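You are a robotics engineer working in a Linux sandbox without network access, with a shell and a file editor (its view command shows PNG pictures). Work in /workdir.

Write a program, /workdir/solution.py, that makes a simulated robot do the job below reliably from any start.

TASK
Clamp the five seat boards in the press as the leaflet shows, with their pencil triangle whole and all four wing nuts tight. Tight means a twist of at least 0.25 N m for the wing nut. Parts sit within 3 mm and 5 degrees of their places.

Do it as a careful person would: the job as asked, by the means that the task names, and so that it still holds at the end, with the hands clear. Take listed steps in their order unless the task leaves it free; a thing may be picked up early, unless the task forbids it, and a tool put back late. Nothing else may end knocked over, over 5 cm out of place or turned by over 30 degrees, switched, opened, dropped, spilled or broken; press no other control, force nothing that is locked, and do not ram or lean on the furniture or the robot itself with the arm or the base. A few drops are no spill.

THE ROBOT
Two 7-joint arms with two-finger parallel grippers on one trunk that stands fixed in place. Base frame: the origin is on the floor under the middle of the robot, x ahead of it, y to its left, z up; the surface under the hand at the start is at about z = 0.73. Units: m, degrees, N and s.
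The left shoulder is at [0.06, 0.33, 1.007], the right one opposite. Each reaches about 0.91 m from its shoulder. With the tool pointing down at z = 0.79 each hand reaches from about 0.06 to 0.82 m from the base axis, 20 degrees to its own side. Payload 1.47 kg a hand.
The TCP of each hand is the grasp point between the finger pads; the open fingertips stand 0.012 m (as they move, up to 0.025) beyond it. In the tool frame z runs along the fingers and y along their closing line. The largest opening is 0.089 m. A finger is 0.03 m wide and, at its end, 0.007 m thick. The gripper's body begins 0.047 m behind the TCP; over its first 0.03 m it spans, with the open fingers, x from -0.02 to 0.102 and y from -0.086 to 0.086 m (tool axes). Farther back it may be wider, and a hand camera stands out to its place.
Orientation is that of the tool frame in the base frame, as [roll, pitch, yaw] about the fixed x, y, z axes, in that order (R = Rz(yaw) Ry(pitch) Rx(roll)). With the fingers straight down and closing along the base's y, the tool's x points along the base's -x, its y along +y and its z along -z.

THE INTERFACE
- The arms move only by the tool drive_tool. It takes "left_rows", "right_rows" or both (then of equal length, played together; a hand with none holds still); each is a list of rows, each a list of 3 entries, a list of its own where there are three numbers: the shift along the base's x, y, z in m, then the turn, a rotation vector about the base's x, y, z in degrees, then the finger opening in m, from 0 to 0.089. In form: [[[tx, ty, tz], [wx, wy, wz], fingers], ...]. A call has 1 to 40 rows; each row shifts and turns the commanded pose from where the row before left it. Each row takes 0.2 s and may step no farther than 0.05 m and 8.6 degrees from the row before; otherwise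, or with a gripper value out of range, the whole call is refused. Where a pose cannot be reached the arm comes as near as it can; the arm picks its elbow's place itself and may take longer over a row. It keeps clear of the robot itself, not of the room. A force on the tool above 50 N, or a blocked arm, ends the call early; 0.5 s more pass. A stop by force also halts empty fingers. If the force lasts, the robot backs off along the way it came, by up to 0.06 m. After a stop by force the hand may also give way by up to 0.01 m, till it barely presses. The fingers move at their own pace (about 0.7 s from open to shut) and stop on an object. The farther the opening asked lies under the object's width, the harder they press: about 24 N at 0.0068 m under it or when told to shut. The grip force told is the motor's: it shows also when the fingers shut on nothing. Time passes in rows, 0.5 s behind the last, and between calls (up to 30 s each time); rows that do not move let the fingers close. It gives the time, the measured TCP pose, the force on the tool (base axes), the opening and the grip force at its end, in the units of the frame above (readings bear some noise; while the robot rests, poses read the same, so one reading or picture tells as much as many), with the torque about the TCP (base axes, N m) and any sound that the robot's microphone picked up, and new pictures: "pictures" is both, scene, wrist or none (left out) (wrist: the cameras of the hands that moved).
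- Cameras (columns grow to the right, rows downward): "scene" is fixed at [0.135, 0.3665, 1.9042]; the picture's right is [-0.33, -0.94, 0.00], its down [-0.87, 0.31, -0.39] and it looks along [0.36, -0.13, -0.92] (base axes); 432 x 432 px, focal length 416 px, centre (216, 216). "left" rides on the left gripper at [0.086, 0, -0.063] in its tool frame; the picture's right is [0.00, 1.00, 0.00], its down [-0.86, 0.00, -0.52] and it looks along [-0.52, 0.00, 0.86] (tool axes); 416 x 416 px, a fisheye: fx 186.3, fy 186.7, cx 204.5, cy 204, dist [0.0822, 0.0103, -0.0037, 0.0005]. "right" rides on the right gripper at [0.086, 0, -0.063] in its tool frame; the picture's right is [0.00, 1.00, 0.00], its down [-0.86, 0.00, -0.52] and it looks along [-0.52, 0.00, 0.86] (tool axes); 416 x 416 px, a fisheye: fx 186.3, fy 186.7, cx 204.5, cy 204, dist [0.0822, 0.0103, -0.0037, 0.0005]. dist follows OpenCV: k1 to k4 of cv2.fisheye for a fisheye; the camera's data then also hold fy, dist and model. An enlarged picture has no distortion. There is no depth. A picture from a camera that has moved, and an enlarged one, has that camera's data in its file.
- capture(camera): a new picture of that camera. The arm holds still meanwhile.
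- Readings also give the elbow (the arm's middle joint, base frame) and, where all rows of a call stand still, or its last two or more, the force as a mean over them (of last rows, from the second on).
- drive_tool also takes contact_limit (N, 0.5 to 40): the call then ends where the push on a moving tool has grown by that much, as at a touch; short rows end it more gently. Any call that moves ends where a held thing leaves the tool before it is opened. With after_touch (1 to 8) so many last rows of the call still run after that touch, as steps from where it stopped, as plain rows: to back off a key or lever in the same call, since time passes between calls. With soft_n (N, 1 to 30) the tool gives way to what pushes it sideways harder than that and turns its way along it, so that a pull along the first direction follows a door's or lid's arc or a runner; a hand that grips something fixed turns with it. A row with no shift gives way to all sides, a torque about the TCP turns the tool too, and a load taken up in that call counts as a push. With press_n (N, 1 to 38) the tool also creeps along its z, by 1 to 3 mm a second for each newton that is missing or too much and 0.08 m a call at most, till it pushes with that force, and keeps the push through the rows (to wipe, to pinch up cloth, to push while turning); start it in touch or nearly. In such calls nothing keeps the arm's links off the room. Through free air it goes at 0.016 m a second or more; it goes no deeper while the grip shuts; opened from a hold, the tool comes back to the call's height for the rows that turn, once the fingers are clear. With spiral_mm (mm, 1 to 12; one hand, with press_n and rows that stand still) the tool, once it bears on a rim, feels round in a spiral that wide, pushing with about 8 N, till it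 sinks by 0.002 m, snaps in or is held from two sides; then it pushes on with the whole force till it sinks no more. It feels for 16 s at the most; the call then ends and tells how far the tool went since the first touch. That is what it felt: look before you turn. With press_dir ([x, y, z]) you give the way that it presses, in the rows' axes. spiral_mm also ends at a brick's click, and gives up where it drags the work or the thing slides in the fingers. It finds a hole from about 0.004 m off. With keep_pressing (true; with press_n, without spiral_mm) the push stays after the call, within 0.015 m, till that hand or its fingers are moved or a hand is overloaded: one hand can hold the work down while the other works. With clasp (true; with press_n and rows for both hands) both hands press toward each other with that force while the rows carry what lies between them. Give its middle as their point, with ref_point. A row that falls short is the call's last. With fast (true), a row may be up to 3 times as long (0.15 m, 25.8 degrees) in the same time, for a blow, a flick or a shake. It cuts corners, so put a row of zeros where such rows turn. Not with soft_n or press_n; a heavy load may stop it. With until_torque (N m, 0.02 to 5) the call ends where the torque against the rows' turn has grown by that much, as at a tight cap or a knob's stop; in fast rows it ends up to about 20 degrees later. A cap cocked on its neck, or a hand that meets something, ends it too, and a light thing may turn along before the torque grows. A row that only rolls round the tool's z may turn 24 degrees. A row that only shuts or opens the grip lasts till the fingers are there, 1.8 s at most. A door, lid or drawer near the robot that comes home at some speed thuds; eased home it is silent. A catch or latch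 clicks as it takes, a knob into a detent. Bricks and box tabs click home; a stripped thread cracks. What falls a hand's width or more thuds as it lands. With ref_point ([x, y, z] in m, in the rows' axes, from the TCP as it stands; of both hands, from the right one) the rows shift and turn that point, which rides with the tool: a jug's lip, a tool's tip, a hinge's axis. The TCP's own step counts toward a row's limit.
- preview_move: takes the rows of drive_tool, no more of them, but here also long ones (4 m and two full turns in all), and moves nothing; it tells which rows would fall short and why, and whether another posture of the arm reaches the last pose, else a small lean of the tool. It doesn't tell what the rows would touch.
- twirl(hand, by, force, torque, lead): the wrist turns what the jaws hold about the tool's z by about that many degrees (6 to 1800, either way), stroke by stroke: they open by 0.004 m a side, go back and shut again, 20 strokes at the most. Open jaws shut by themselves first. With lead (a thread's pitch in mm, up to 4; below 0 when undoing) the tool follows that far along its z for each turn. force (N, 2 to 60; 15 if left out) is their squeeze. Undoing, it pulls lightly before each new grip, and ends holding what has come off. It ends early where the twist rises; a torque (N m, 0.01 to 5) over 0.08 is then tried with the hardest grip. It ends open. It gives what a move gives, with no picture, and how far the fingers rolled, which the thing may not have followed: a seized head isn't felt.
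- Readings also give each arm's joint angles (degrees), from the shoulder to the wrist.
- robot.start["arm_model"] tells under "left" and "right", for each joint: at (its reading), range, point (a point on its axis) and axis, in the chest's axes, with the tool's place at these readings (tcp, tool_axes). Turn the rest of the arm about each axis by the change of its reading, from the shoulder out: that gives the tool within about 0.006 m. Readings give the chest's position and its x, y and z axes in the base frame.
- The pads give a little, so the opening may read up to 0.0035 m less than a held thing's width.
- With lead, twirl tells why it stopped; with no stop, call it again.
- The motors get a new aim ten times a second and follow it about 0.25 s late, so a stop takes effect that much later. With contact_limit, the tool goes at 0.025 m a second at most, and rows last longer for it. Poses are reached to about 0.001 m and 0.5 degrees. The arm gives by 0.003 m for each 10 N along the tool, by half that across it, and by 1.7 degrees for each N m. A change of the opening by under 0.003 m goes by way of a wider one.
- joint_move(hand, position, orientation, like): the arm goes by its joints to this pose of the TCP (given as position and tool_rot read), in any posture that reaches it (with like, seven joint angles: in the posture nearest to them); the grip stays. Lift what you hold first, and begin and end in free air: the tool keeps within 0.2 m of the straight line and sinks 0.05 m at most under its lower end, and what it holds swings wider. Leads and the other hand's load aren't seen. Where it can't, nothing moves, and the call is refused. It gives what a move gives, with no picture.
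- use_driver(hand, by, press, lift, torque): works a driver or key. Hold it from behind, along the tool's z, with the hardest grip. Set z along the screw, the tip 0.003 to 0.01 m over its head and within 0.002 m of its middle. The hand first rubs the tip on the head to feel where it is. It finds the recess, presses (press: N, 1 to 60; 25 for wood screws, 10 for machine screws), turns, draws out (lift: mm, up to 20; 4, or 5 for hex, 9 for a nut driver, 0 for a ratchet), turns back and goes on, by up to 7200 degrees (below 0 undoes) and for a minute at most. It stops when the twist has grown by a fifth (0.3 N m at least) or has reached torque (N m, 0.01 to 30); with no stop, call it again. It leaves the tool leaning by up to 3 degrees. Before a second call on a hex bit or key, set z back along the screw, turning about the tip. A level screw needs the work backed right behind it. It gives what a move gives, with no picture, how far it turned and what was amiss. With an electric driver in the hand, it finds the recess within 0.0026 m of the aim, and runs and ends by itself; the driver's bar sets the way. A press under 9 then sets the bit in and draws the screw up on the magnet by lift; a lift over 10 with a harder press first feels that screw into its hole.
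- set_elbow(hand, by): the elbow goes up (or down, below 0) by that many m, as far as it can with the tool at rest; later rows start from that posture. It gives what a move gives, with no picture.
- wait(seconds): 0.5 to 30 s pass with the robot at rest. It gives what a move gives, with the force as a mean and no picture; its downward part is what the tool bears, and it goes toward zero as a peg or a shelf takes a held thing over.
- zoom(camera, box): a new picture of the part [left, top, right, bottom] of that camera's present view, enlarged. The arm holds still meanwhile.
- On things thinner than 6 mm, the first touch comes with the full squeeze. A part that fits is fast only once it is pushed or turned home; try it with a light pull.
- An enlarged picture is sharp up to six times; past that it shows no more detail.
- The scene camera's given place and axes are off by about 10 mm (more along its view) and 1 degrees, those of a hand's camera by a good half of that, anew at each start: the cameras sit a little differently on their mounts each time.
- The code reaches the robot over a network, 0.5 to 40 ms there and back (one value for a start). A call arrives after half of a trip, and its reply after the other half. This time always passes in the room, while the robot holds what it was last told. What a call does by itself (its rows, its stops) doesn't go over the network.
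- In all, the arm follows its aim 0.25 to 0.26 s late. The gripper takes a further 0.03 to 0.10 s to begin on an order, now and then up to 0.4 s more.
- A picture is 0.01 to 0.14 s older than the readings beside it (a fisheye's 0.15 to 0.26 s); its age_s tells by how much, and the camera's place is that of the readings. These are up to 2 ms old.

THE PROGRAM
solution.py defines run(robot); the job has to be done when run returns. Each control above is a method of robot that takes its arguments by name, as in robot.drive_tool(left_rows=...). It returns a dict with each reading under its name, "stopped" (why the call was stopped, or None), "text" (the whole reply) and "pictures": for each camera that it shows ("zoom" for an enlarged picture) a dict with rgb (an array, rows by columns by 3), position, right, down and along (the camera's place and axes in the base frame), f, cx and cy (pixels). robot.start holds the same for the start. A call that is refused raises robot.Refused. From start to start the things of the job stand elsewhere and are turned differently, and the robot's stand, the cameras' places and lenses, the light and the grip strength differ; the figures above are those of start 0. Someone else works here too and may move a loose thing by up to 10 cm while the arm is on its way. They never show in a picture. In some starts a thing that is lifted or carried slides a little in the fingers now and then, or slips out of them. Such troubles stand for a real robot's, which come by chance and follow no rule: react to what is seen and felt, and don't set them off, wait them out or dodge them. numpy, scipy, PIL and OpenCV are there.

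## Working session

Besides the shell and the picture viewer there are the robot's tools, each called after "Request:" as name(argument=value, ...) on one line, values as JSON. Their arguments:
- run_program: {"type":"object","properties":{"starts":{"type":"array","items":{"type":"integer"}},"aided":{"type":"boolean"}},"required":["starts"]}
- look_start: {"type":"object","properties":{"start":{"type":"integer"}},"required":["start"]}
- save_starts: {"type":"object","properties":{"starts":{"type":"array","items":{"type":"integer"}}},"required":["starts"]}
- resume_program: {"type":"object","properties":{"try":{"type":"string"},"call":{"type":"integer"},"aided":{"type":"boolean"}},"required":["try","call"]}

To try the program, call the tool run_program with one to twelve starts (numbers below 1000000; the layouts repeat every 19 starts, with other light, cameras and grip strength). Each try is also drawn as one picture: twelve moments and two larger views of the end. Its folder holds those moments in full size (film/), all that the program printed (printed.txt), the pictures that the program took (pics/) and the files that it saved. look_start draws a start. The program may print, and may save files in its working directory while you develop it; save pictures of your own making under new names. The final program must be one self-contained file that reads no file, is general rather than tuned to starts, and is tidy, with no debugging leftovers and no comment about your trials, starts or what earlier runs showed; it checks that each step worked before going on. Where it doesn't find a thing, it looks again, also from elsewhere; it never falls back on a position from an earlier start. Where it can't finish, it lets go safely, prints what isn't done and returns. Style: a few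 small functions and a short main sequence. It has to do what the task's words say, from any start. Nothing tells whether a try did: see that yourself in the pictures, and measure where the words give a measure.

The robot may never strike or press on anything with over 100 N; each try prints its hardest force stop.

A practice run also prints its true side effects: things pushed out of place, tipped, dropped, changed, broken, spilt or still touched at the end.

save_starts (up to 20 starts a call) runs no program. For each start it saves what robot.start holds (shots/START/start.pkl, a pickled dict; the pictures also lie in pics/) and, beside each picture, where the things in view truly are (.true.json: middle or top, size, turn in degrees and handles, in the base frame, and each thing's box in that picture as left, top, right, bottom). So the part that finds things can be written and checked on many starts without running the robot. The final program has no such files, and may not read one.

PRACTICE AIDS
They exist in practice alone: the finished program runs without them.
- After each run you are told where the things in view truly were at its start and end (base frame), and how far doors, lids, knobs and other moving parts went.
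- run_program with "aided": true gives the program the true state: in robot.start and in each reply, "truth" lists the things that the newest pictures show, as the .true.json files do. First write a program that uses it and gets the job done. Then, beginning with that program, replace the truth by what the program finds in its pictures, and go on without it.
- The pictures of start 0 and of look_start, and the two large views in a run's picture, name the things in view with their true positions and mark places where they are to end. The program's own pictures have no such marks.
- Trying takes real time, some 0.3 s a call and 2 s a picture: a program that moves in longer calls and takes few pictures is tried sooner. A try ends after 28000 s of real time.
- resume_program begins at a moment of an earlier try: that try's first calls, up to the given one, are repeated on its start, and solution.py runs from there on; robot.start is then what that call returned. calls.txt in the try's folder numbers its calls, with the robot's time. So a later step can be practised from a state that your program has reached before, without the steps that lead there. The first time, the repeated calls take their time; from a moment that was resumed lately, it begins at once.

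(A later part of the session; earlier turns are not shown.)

Request:
run_program(starts=[208,210,212,213,214,215,216,217,218])

```text
start 208: the program ran to its end; ended at 1542 s after 859 calls; force stops 0; side effects: none; picture: runs/028_start208/film.png
truly, at the start (base frame, m): seat board middle [0.651, 0.432, 0.74], turned 1.0 degrees; seat board middle [0.873, 0.459, 0.74], turned -29.0 degrees; seat board middle [0.343, 0.39, 0.74], turned 120.0 degrees; seat board middle [0.726, 0.381, 0.74], turned 175.0 degrees; seat board middle [0.535, 0.378, 0.74], turned -3.0 degrees; wedge block middle [0.783, -0.467, 0.753], turned -62.0 degrees; clamping bar middle [0.639, -0.16, 0.743], turned -1.0 degrees; clamping bar middle [0.64, -0.369, 0.743], turned 94.0 degrees; thick washer middle [0.731, -0.328, 0.734], turned 73.0 degrees; thick washer middle [0.403, -0.277, 0.734], turned 60.0 degrees; thick washer middle [0.706, -0.257, 0.734], turned -34.0 degrees; thick washer middle [0.578, -0.277, 0.734], turned 131.0 degrees; wing nut middle [0.335, -0.191, 0.741], turned 3.0 degrees; wing nut middle [0.4, -0.169, 0.741], turned 80.0 degrees; wing nut middle [0.909, -0.353, 0.741], turned -148.0 degrees; wing nut middle [0.744, -0.208, 0.741], turned 173.0 degrees
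truly, at the end (base frame, m): seat board middle [0.646, 0.148, 0.762], turned -90.0 degrees; seat board middle [0.644, 0.106, 0.762], turned -90.0 degrees; seat board middle [0.644, 0.062, 0.762], turned -90.0 degrees; seat board middle [0.644, 0.016, 0.762], turned -90.0 degrees; seat board middle [0.646, -0.026, 0.762], turned -90.0 degrees; wedge block middle [0.645, -0.064, 0.775], turned -90.0 degrees; clamping bar middle [0.57, 0.046, 0.785], turned 90.0 degrees; clamping bar middle [0.72, 0.047, 0.785], turned -90.0 degrees; thick washer middle [0.72, -0.105, 0.802], turned 83.0 degrees; thick washer middle [0.719, 0.198, 0.802], turned 96.0 degrees; thick washer middle [0.571, -0.105, 0.802], turned 4.0 degrees; thick washer middle [0.569, 0.199, 0.802], turned 175.0 degrees; wing nut middle [0.57, 0.199, 0.817], turned -22.0 degrees; wing nut middle [0.72, 0.199, 0.817], turned 174.0 degrees; wing nut middle [0.57, -0.105, 0.816], turned -156.0 degrees; wing nut middle [0.72, -0.105, 0.816], turned -162.0 degrees
T 6 bar is not seen in its place; T 7 bar is not where it was; T 15 SLIP; done 1533.1

start 210: the program ran to its end; ended at 1510 s after 744 calls; force stops 0; side effects: none; picture: runs/028_start210/film.png
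truly, at the start (base frame, m): seat board middle [0.669, 0.453, 0.74], turned -1.0 degrees; seat board middle [0.801, 0.498, 0.74], turned -173.0 degrees; seat board middle [0.385, 0.447, 0.74], turned -35.0 degrees; seat board middle [0.733, 0.472, 0.74], turned 180.0 degrees; seat board middle [0.567, 0.513, 0.74], turned -7.0 degrees; wedge block middle [0.733, -0.251, 0.753], turned 18.0 degrees; clamping bar middle [0.622, -0.081, 0.743], turned 5.0 degrees; clamping bar middle [0.664, -0.154, 0.743], turned 2.0 degrees; thick washer middle [0.357, 0.066, 0.734], turned 41.0 degrees; thick washer middle [0.532, -0.255, 0.734], turned -33.0 degrees; thick washer middle [0.55, -0.332, 0.734], turned -12.0 degrees; thick washer middle [0.879, -0.116, 0.734], turned -41.0 degrees; wing nut middle [0.622, -0.381, 0.741], turned -176.0 degrees; wing nut middle [0.622, -0.223, 0.741], turned -135.0 degrees; wing nut middle [0.32, -0.108, 0.741], turned -34.0 degrees; wing nut middle [0.841, -0.308, 0.741], turned -25.0 degrees
truly, at the end (base frame, m): seat board middle [0.644, 0.248, 0.762], turned -90.0 degrees; seat board middle [0.644, 0.206, 0.762], turned -90.0 degrees; seat board middle [0.645, 0.162, 0.762], turned -90.0 degrees; seat board middle [0.645, 0.116, 0.762], turned -90.0 degrees; seat board middle [0.645, 0.074, 0.762], turned -90.0 degrees; wedge block middle [0.644, 0.037, 0.775], turned 90.0 degrees; clamping bar middle [0.72, 0.147, 0.785], turned -90.0 degrees; clamping bar middle [0.57, 0.146, 0.785], turned 90.0 degrees; thick washer middle [0.721, 0.299, 0.802], turned 84.0 degrees; thick washer middle [0.571, -0.005, 0.802], turned -78.0 degrees; wing nut middle [0.72, -0.005, 0.816], turned -178.0 degrees; wing nut middle [0.57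, 0.299, 0.817], turned 166.0 degrees; wing nut middle [0.72, 0.299, 0.817], turned -7.0 degrees; wing nut middle [0.57, -0.005, 0.816], turned -18.0 degrees; back post middle [0.533, -0.623, 0.744], turned -90.0 degrees
T 6 bar is not where it was; done 1502.5

start 212: the program ran to its end; ended at 1590 s after 814 calls; force stops 0; side effects: none; picture: runs/028_start212/film.png
truly, at the start (base frame, m): seat board middle [0.663, 0.438, 0.74], turned 1.0 degrees; seat board middle [0.891, 0.44, 0.74], turned -40.0 degrees; seat board middle [0.45, 0.272, 0.74], turned 169.0 degrees; seat board middle [0.731, 0.415, 0.74], turned -177.0 degrees; seat board middle [0.572, 0.452, 0.74], turned -10.0 degrees; wedge block middle [0.586, -0.268, 0.753], turned 176.0 degrees; clamping bar middle [0.401, -0.129, 0.743], turned -2.0 degrees; clamping bar middle [0.696, -0.189, 0.743], turned 0.0 degrees; thick washer middle [0.638, -0.32, 0.734], turned 143.0 degrees; thick washer middle [0.693, -0.242, 0.734], turned 115.0 degrees; thick washer middle [0.336, -0.194, 0.734], turned -167.0 degrees; thick washer middle [0.82, -0.313, 0.734], turned 27.0 degrees; wing nut middle [0.765, -0.371, 0.741], turned -119.0 degrees; wing nut middle [0.341, -0.3, 0.741], turned 105.0 degrees; wing nut middle [0.571, -0.396, 0.741], turned -74.0 degrees; wing nut middle [0.532, -0.256, 0.741], turned 54.0 degrees
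truly, at the end (base frame, m): seat board middle [0.644, 0.198, 0.762], turned -90.0 degrees; seat board middle [0.644, 0.156, 0.762], turned -90.0 degrees; seat board middle [0.644, 0.112, 0.762], turned -90.0 degrees; seat board middle [0.644, 0.066, 0.762], turned -90.0 degrees; seat board middle [0.644, 0.024, 0.762], turned -90.0 degrees; wedge block middle [0.647, -0.013, 0.775], turned 91.0 degrees; clamping bar middle [0.719, 0.096, 0.785], turned 90.0 degrees; clamping bar middle [0.569, 0.097, 0.785], turned 90.0 degrees; thick washer middle [0.721, -0.055, 0.802], turned 167.0 degrees; thick washer middle [0.571, 0.249, 0.802], turned -161.0 degrees; thick washer middle [0.72, 0.248, 0.802], turned -117.0 degrees; thick washer middle [0.57, -0.056, 0.802], turned 38.0 degrees; wing nut middle [0.57, -0.055, 0.816], turned 174.0 degrees; wing nut middle [0.72, 0.249, 0.817], turned 171.0 degrees; wing nut middle [0.57, 0.249, 0.817], turned 166.0 degrees; wing nut middle [0.72, -0.055, 0.816], turned -27.0 degrees
T 8 SLIP; T 8 SLIP; T 8 SLIP; T 8 washer is not in fingers; done 1582.2

start 213: the program ran to its end; ended at 1414 s after 697 calls; force stops 0; side effects: none; picture: runs/028_start213/film.png
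truly, at the start (base frame, m): seat board middle [0.659, 0.411, 0.74], turned 0.0 degrees; seat board middle [0.839, 0.398, 0.74], turned -168.0 degrees; seat board middle [0.452, 0.335, 0.74], turned 37.0 degrees; seat board middle [0.74, 0.39, 0.74], turned -180.0 degrees; seat board middle [0.584, 0.373, 0.74], turned 2.0 degrees; wedge block middle [0.732, -0.469, 0.753], turned 59.0 degrees; clamping bar middle [0.646, -0.19, 0.743], turned 1.0 degrees; clamping bar middle [0.657, -0.247, 0.743], turned 0.0 degrees; thick washer middle [0.598, -0.338, 0.734], turned 70.0 degrees; thick washer middle [0.438, -0.033, 0.734], turned -37.0 degrees; thick washer middle [0.405, -0.096, 0.734], turned -172.0 degrees; thick washer middle [0.731, -0.349, 0.734], turned 135.0 degrees; wing nut middle [0.331, -0.092, 0.741], turned -6.0 degrees; wing nut middle [0.906, -0.289, 0.741], turned 9.0 degrees; wing nut middle [0.652, -0.331, 0.741], turned 44.0 degrees; wing nut middle [0.371, -0.384, 0.741], turned 67.0 degrees
truly, at the end (base frame, m): seat board middle [0.645, 0.148, 0.762], turned -90.0 degrees; seat board middle [0.644, 0.106, 0.762], turned -90.0 degrees; seat board middle [0.644, 0.062, 0.762], turned -90.0 degrees; seat board middle [0.644, 0.016, 0.762], turned -90.0 degrees; seat board middle [0.644, -0.026, 0.762], turned -90.0 degrees; wedge block middle [0.645, -0.064, 0.775], turned 90.0 degrees; clamping bar middle [0.72, 0.046, 0.785], turned -90.0 degrees; clamping bar middle [0.57, 0.046, 0.785], turned 90.0 degrees; thick washer middle [0.72, 0.198, 0.802], turned -7.0 degrees; thick washer middle [0.57, 0.198, 0.802], turned -127.0 degrees; thick washer middle [0.57, -0.105, 0.802], turned 149.0 degrees; wing nut middle [0.72, 0.199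, 0.817], turned -9.0 degrees; wing nut middle [0.57, -0.105, 0.816], turned -56.0 degrees; wing nut middle [0.72, -0.105, 0.817], turned 52.0 degrees; wing nut middle [0.57, 0.199, 0.817], turned -83.0 degrees; back post middle [0.533, -0.723, 0.744], turned -90.0 degrees
T 12 SLIP; T 12 SLIP; done 1406.2

start 214: the program ran to its end; ended at 1637 s after 776 calls; force stops 0; side effects: none; picture: runs/028_start214/film.png
truly, at the start (base frame, m): seat board middle [0.617, 0.489, 0.74], turned 173.0 degrees; seat board middle [0.86, 0.516, 0.74], turned -47.0 degrees; seat board middle [0.523, 0.483, 0.74], turned 3.0 degrees; seat board middle [0.71, 0.478, 0.74], turned -173.0 degrees; seat board middle [0.427, 0.338, 0.74], turned 170.0 degrees; wedge block middle [0.889, -0.222, 0.753], turned 34.0 degrees; clamping bar middle [0.719, -0.086, 0.743], turned 4.0 degrees; clamping bar middle [0.657, -0.147, 0.743], turned 0.0 degrees; thick washer middle [0.317, -0.103, 0.734], turned -138.0 degrees; thick washer middle [0.762, -0.228, 0.734], turned -168.0 degrees; thick washer middle [0.383, -0.235, 0.734], turned 143.0 degrees; thick washer middle [0.473, -0.081, 0.734], turned 97.0 degrees; wing nut middle [0.428, 0.151, 0.741], turned -39.0 degrees; wing nut middle [0.476, -0.354, 0.741], turned 178.0 degrees; wing nut middle [0.693, -0.243, 0.741], turned -34.0 degrees; wing nut middle [0.567, -0.224, 0.741], turned 168.0 degrees
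truly, at the end (base frame, m): seat board middle [0.645, 0.248, 0.762], turned -90.0 degrees; seat board middle [0.645, 0.206, 0.762], turned -90.0 degrees; seat board middle [0.645, 0.162, 0.762], turned -90.0 degrees; seat board middle [0.644, 0.116, 0.762], turned -90.0 degrees; seat board middle [0.646, 0.074, 0.762], turned -90.0 degrees; wedge block middle [0.645, 0.036, 0.775], turned -90.0 degrees; clamping bar middle [0.72, 0.147, 0.785], turned 90.0 degrees; clamping bar middle [0.57, 0.148, 0.785], turned 90.0 degrees; thick washer middle [0.721, 0.299, 0.802], turned -75.0 degrees; thick washer middle [0.571, -0.005, 0.802], turned -172.0 degrees; thick washer middle [0.57, 0.299, 0.802], turned -161.0 degrees; wing nut middle [0.72, 0.299, 0.817], turned -5.0 degrees; wing nut middle [0.72, -0.005, 0.816], turned 169.0 degrees; wing nut middle [0.57, -0.005, 0.816], turned -27.0 degrees; wing nut middle [0.57, 0.299, 0.817], turned 165.0 degrees; back post middle [0.533, -0.623, 0.744], turned -90.0 degrees
T 6 bar does not go into its place; T 7 bar is not where it was; T 12 wing nut is not where it was; done 1629.6

start 215: the program ran to its end; ended at 1954 s after 1011 calls; force stops 0; side effects: none; picture: runs/028_start215/film.png
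truly, at the start (base frame, m): seat board middle [0.655, 0.531, 0.74], turned 4.0 degrees; seat board middle [0.834, 0.54, 0.74], turned 176.0 degrees; seat board middle [0.344, 0.474, 0.74], turned 159.0 degrees; seat board middle [0.748, 0.546, 0.74], turned 180.0 degrees; seat board middle [0.568, 0.536, 0.74], turned -5.0 degrees; wedge block middle [0.802, -0.302, 0.753], turned -163.0 degrees; clamping bar middle [0.622, -0.031, 0.743], turned -7.0 degrees; clamping bar middle [0.697, -0.11, 0.743], turned 2.0 degrees; thick washer middle [0.686, -0.344, 0.734], turned -55.0 degrees; thick washer middle [0.443, -0.124, 0.734], turned -76.0 degrees; thick washer middle [0.747, -0.198, 0.734], turned 8.0 degrees; thick washer middle [0.839, -0.056, 0.734], turned 178.0 degrees; wing nut middle [0.681, -0.202, 0.741], turned -148.0 degrees; wing nut middle [0.392, 0.085, 0.741], turned -86.0 degrees; wing nut middle [0.725, -0.263, 0.741], turned -78.0 degrees; wing nut middle [0.608, -0.216, 0.741], turned -64.0 degrees
truly, at the end (base frame, m): seat board middle [0.646, 0.298, 0.762], turned -90.0 degrees; seat board middle [0.645, 0.256, 0.762], turned -90.0 degrees; seat board middle [0.646, 0.212, 0.762], turned -90.0 degrees; seat board middle [0.646, 0.166, 0.762], turned -90.0 degrees; seat board middle [0.646, 0.124, 0.762], turned -90.0 degrees; wedge block middle [0.647, 0.086, 0.775], turned -90.0 degrees; clamping bar middle [0.721, 0.198, 0.785], turned -90.0 degrees; clamping bar middle [0.57, 0.197, 0.785], turned -90.0 degrees; thick washer middle [0.721, 0.349, 0.802], turned -23.0 degrees; thick washer middle [0.721, 0.045, 0.802], turned 22.0 degrees; thick washer middle [0.571, 0.045, 0.801], turned 84.0 degrees; wing nut middle [0.72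, 0.045, 0.816], turned 151.0 degrees; wing nut middle [0.72, 0.349, 0.817], turned 5.0 degrees; wing nut middle [0.57, 0.045, 0.816], turned -25.0 degrees; wing nut middle [0.57, 0.349, 0.817], turned -13.0 degrees; back post middle [0.533, -0.573, 0.744], turned -90.0 degrees
T 6 bar is not seen in its place; T 7 SLIP; T 13 SLIP; T 16 wing nut is not between fingers; done 1946.0

start 216: the program ran to its end; ended at 1592 s after 874 calls; force stops 0; side effects: none; picture: runs/028_start216/film.png
truly, at the start (base frame, m): seat board middle [0.614, 0.504, 0.74], turned -142.0 degrees; seat board middle [0.811, 0.481, 0.74], turned -176.0 degrees; seat board middle [0.457, 0.328, 0.74], turned -178.0 degrees; seat board middle [0.906, 0.509, 0.74], turned 14.0 degrees; seat board middle [0.745, 0.541, 0.74], turned -178.0 degrees; wedge block middle [0.916, -0.182, 0.753], turned -61.0 degrees; clamping bar middle [0.648, -0.072, 0.743], turned -4.0 degrees; clamping bar middle [0.663, -0.15, 0.743], turned 1.0 degrees; thick washer middle [0.398, 0.044, 0.734], turned 134.0 degrees; thick washer middle [0.385, -0.245, 0.734], turned 81.0 degrees; thick washer middle [0.565, -0.275, 0.734], turned -101.0 degrees; thick washer middle [0.475, 0.001, 0.734], turned 69.0 degrees; wing nut middle [0.711, -0.258, 0.741], turned 72.0 degrees; wing nut middle [0.461, -0.153, 0.741], turned 65.0 degrees; wing nut middle [0.662, -0.324, 0.741], turned 110.0 degrees; wing nut middle [0.551, -0.396, 0.741], turned -166.0 degrees
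truly, at the end (base frame, m): seat board middle [0.646, 0.248, 0.762], turned -90.0 degrees; seat board middle [0.644, 0.206, 0.762], turned -90.0 degrees; seat board middle [0.645, 0.162, 0.762], turned -90.0 degrees; seat board middle [0.646, 0.116, 0.762], turned -90.0 degrees; seat board middle [0.644, 0.074, 0.762], turned -90.0 degrees; wedge block middle [0.647, 0.037, 0.775], turned 90.0 degrees; clamping bar middle [0.721, 0.148, 0.785], turned -90.0 degrees; clamping bar middle [0.571, 0.146, 0.785], turned 90.0 degrees; thick washer middle [0.721, -0.005, 0.802], turned 118.0 degrees; thick washer middle [0.57, -0.006, 0.802], turned -69.0 degrees; thick washer middle [0.57, 0.298, 0.802], turned 114.0 degrees; wing nut middle [0.57, -0.005, 0.816], turned -23.0 degrees; wing nut middle [0.72, 0.299, 0.817], turned 173.0 degrees; wing nut middle [0.57, 0.299, 0.817], turned 3.0 degrees; wing nut middle [0.72, -0.005, 0.816], turned 165.0 degrees; back post middle [0.533, -0.623, 0.744], turned -90.0 degrees
T 0 board 1 is not where it was; done 1584.7

start 217: the program ran to its end; ended at 2005 s after 1032 calls; force stops 0; side effects: none; picture: runs/028_start217/film.png
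truly, at the start (base frame, m): seat board middle [0.735, 0.513, 0.74], turned 3.0 degrees; seat board middle [0.917, 0.45, 0.74], turned -95.0 degrees; seat board middle [0.554, 0.509, 0.74], turned -8.0 degrees; seat board middle [0.655, 0.523, 0.74], turned -172.0 degrees; seat board middle [0.386, 0.41, 0.74], turned -141.0 degrees; wedge block middle [0.797, -0.373, 0.753], turned -87.0 degrees; clamping bar middle [0.63, -0.075, 0.743], turned -1.0 degrees; clamping bar middle [0.695, -0.171, 0.743], turned -4.0 degrees; thick washer middle [0.506, -0.244, 0.734], turned 56.0 degrees; thick washer middle [0.413, -0.058, 0.734], turned -122.0 degrees; thick washer middle [0.424, -0.282, 0.734], turned -126.0 degrees; thick washer middle [0.906, -0.164, 0.734], turned 13.0 degrees; wing nut middle [0.515, 0.08, 0.741], turned 42.0 degrees; wing nut middle [0.766, -0.225, 0.741], turned 172.0 degrees; wing nut middle [0.686, -0.262, 0.741], turned -140.0 degrees; wing nut middle [0.563, -0.38, 0.741], turned -75.0 degrees
truly, at the end (base frame, m): seat board middle [0.694, 0.248, 0.762], turned -90.0 degrees; seat board middle [0.694, 0.206, 0.762], turned -90.0 degrees; seat board middle [0.694, 0.162, 0.762], turned -90.0 degrees; seat board middle [0.695, 0.116, 0.762], turned -90.0 degrees; seat board middle [0.694, 0.074, 0.762], turned -90.0 degrees; wedge block middle [0.696, 0.036, 0.775], turned -90.0 degrees; clamping bar middle [0.62, 0.146, 0.785], turned 90.0 degrees; clamping bar middle [0.77, 0.148, 0.785], turned -90.0 degrees; thick washer middle [0.62, 0.298, 0.802], turned 108.0 degrees; thick washer middle [0.77, 0.3, 0.802], turned -70.0 degrees; thick washer middle [0.771, -0.005, 0.802], turned -91.0 degrees; thick washer middle [0.621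, -0.005, 0.802], turned 98.0 degrees; wing nut middle [0.77, 0.299, 0.817], turned -11.0 degrees; wing nut middle [0.77, -0.005, 0.816], turned -164.0 degrees; wing nut middle [0.62, -0.005, 0.816], turned 162.0 degrees; wing nut middle [0.62, 0.299, 0.817], turned 166.0 degrees
T 4 board 5 cannot be taken from where i; T 7 bar is not where it was; done 1996.4

start 218: the program ran to its end; ended at 1451 s after 695 calls; force stops 0; side effects: none; picture: runs/028_start218/film.png
truly, at the start (base frame, m): seat board middle [0.655, 0.304, 0.74], turned 3.0 degrees; seat board middle [0.836, 0.332, 0.74], turned -161.0 degrees; seat board middle [0.449, 0.347, 0.74], turned -35.0 degrees; seat board middle [0.725, 0.326, 0.74], turned -180.0 degrees; seat board middle [0.587, 0.322, 0.74], turned 0.0 degrees; wedge block middle [0.866, -0.365, 0.753], turned -149.0 degrees; clamping bar middle [0.655, -0.223, 0.743], turned -1.0 degrees; clamping bar middle [0.702, -0.287, 0.743], turned -1.0 degrees; thick washer middle [0.605, -0.36, 0.734], turned -76.0 degrees; thick washer middle [0.58, -0.431, 0.734], turned -35.0 degrees; thick washer middle [0.46, -0.121, 0.734], turned 149.0 degrees; thick washer middle [0.359, -0.245, 0.734], turned -68.0 degrees; wing nut middle [0.779, -0.468, 0.741], turned 42.0 degrees; wing nut middle [0.418, -0.506, 0.741], turned -34.0 degrees; wing nut middle [0.559, -0.503, 0.741], turned -98.0 degrees; wing nut middle [0.498, -0.344, 0.741], turned 47.0 degrees
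truly, at the end (base frame, m): seat board middle [0.646, 0.098, 0.762], turned -90.0 degrees; seat board middle [0.645, 0.056, 0.762], turned -90.0 degrees; seat board middle [0.646, 0.012, 0.762], turned -90.0 degrees; seat board middle [0.644, -0.034, 0.762], turned -90.0 degrees; seat board middle [0.645, -0.076, 0.762], turned -90.0 degrees; wedge block middle [0.648, -0.113, 0.775], turned -90.0 degrees; clamping bar middle [0.571, -0.002, 0.785], turned 90.0 degrees; clamping bar middle [0.721, -0.002, 0.785], turned 90.0 degrees; thick washer middle [0.571, 0.149, 0.802], turned -21.0 degrees; thick washer middle [0.571, -0.155, 0.802], turned -2.0 degrees; thick washer middle [0.721, -0.155, 0.802], turned 126.0 degrees; thick washer middle [0.721, 0.148, 0.802], turned -26.0 degrees; wing nut middle [0.57, -0.155, 0.816], turned -28.0 degrees; wing nut middle [0.72, 0.149, 0.817], turned -19.0 degrees; wing nut middle [0.57, 0.149, 0.817], turned 35.0 degrees; wing nut middle [0.72, -0.155, 0.816], turned -52.0 degrees
T 5 wedge is not where it was; done 1442.3
```

```bash
cd /workdir; ls; cat m.sh mk.sh lt.sh; wc -l src/*.py; ls runs | tail -30
```

```text
cal.pkl
cal1.py
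cal2.py
cal3.py
dev.py
fitm.py
fix4.npy
lg.sh
lt.sh
m.jpg
m.png
m.sh
m2.png
mk.sh
mont.py
off.py
p1.txt
p2.txt
pics
runs
shots
show.py
solution.py
src
src_bak1
start0
sub.py
t2.py
t3.py
t4.py
t5.py
t6.py
t7.py
t8.py
t9.py
t_15.py
t_all.py
t_b.py
t_bars.py
t_cal.py
t_cases.py
t_dbg.py
t_dbg2.py
t_dim.py
t_ex.py
t_g.py
t_j.py
t_lost.py
t_map.py
t_plan.py
t_sc.py
t_table.py
t_turn.py
t_way.py
t_x.py
tr.sh
worlds.pkl
worlds.py
z4.npy
./mk.sh a_base b_shapes c_map d_bench e_plan f_work g_steps h_lost i_main z_dev ${1:-x_main}
#!/bin/bash
cd /workdir; : > solution.py
for p in "$@"; do cat src/$p.py >> solution.py; printf '\n\n' >> solution.py; done
python -c "import ast;ast.parse(open('/workdir/solution.py').read())" && wc -l solution.py
#!/bin/bash
# lt.sh run fromcall tocall [width]
awk -v a=$2 -v b=$3 '{c=substr($1,2)+0; if (substr($1,1,1)!="[" || (c>=a && c<=b)) print}' runs/$1/log.txt | grep -v -E "examine|UNWIND|   ->|survey" | sed 's/ tilt 0.0//g; s/stopped in row \([0-9]*\) ([a-z]* hand): /r\1 /; s/; the commanded.*//; s/touch; .*/touch/; s/ None$//; s/\.[0-9]\([],]\)/\1/g; s/, /,/g; s/ [0-9]*s\]/]/; s/the held thing left the tool/LEFT/; s/take_stock tidy_up/../' | cut -c1-${4:-170}
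   372 src/a_base.py
   266 src/b_shapes.py
    83 src/c_map.py
   329 src/d_bench.py
   230 src/e_plan.py
   231 src/f_work.py
   261 src/g_steps.py
   256 src/h_lost.py
    41 src/i_main.py
    42 src/x0.py
    59 src/x1.py
    13 src/x_bar.py
    75 src/x_drop.py
    45 src/x_main.py
    79 src/x_probe.py
    10 src/x_survey.py
    77 src/z_dev.py
  2469 total
022_start1001
022_start1002
022_start1003
023_start1002
023_start1003
023_start1004
023_start1005
024_start200
024_start201
024_start202
024_start205
025_start200
026_start200
027_start203
027_start204
027_start206
027_start207
027_start208
027_start209
027_start210
027_start211
028_start208
028_start210
028_start212
028_start213
028_start214
028_start215
028_start216
028_start217
028_start218
```

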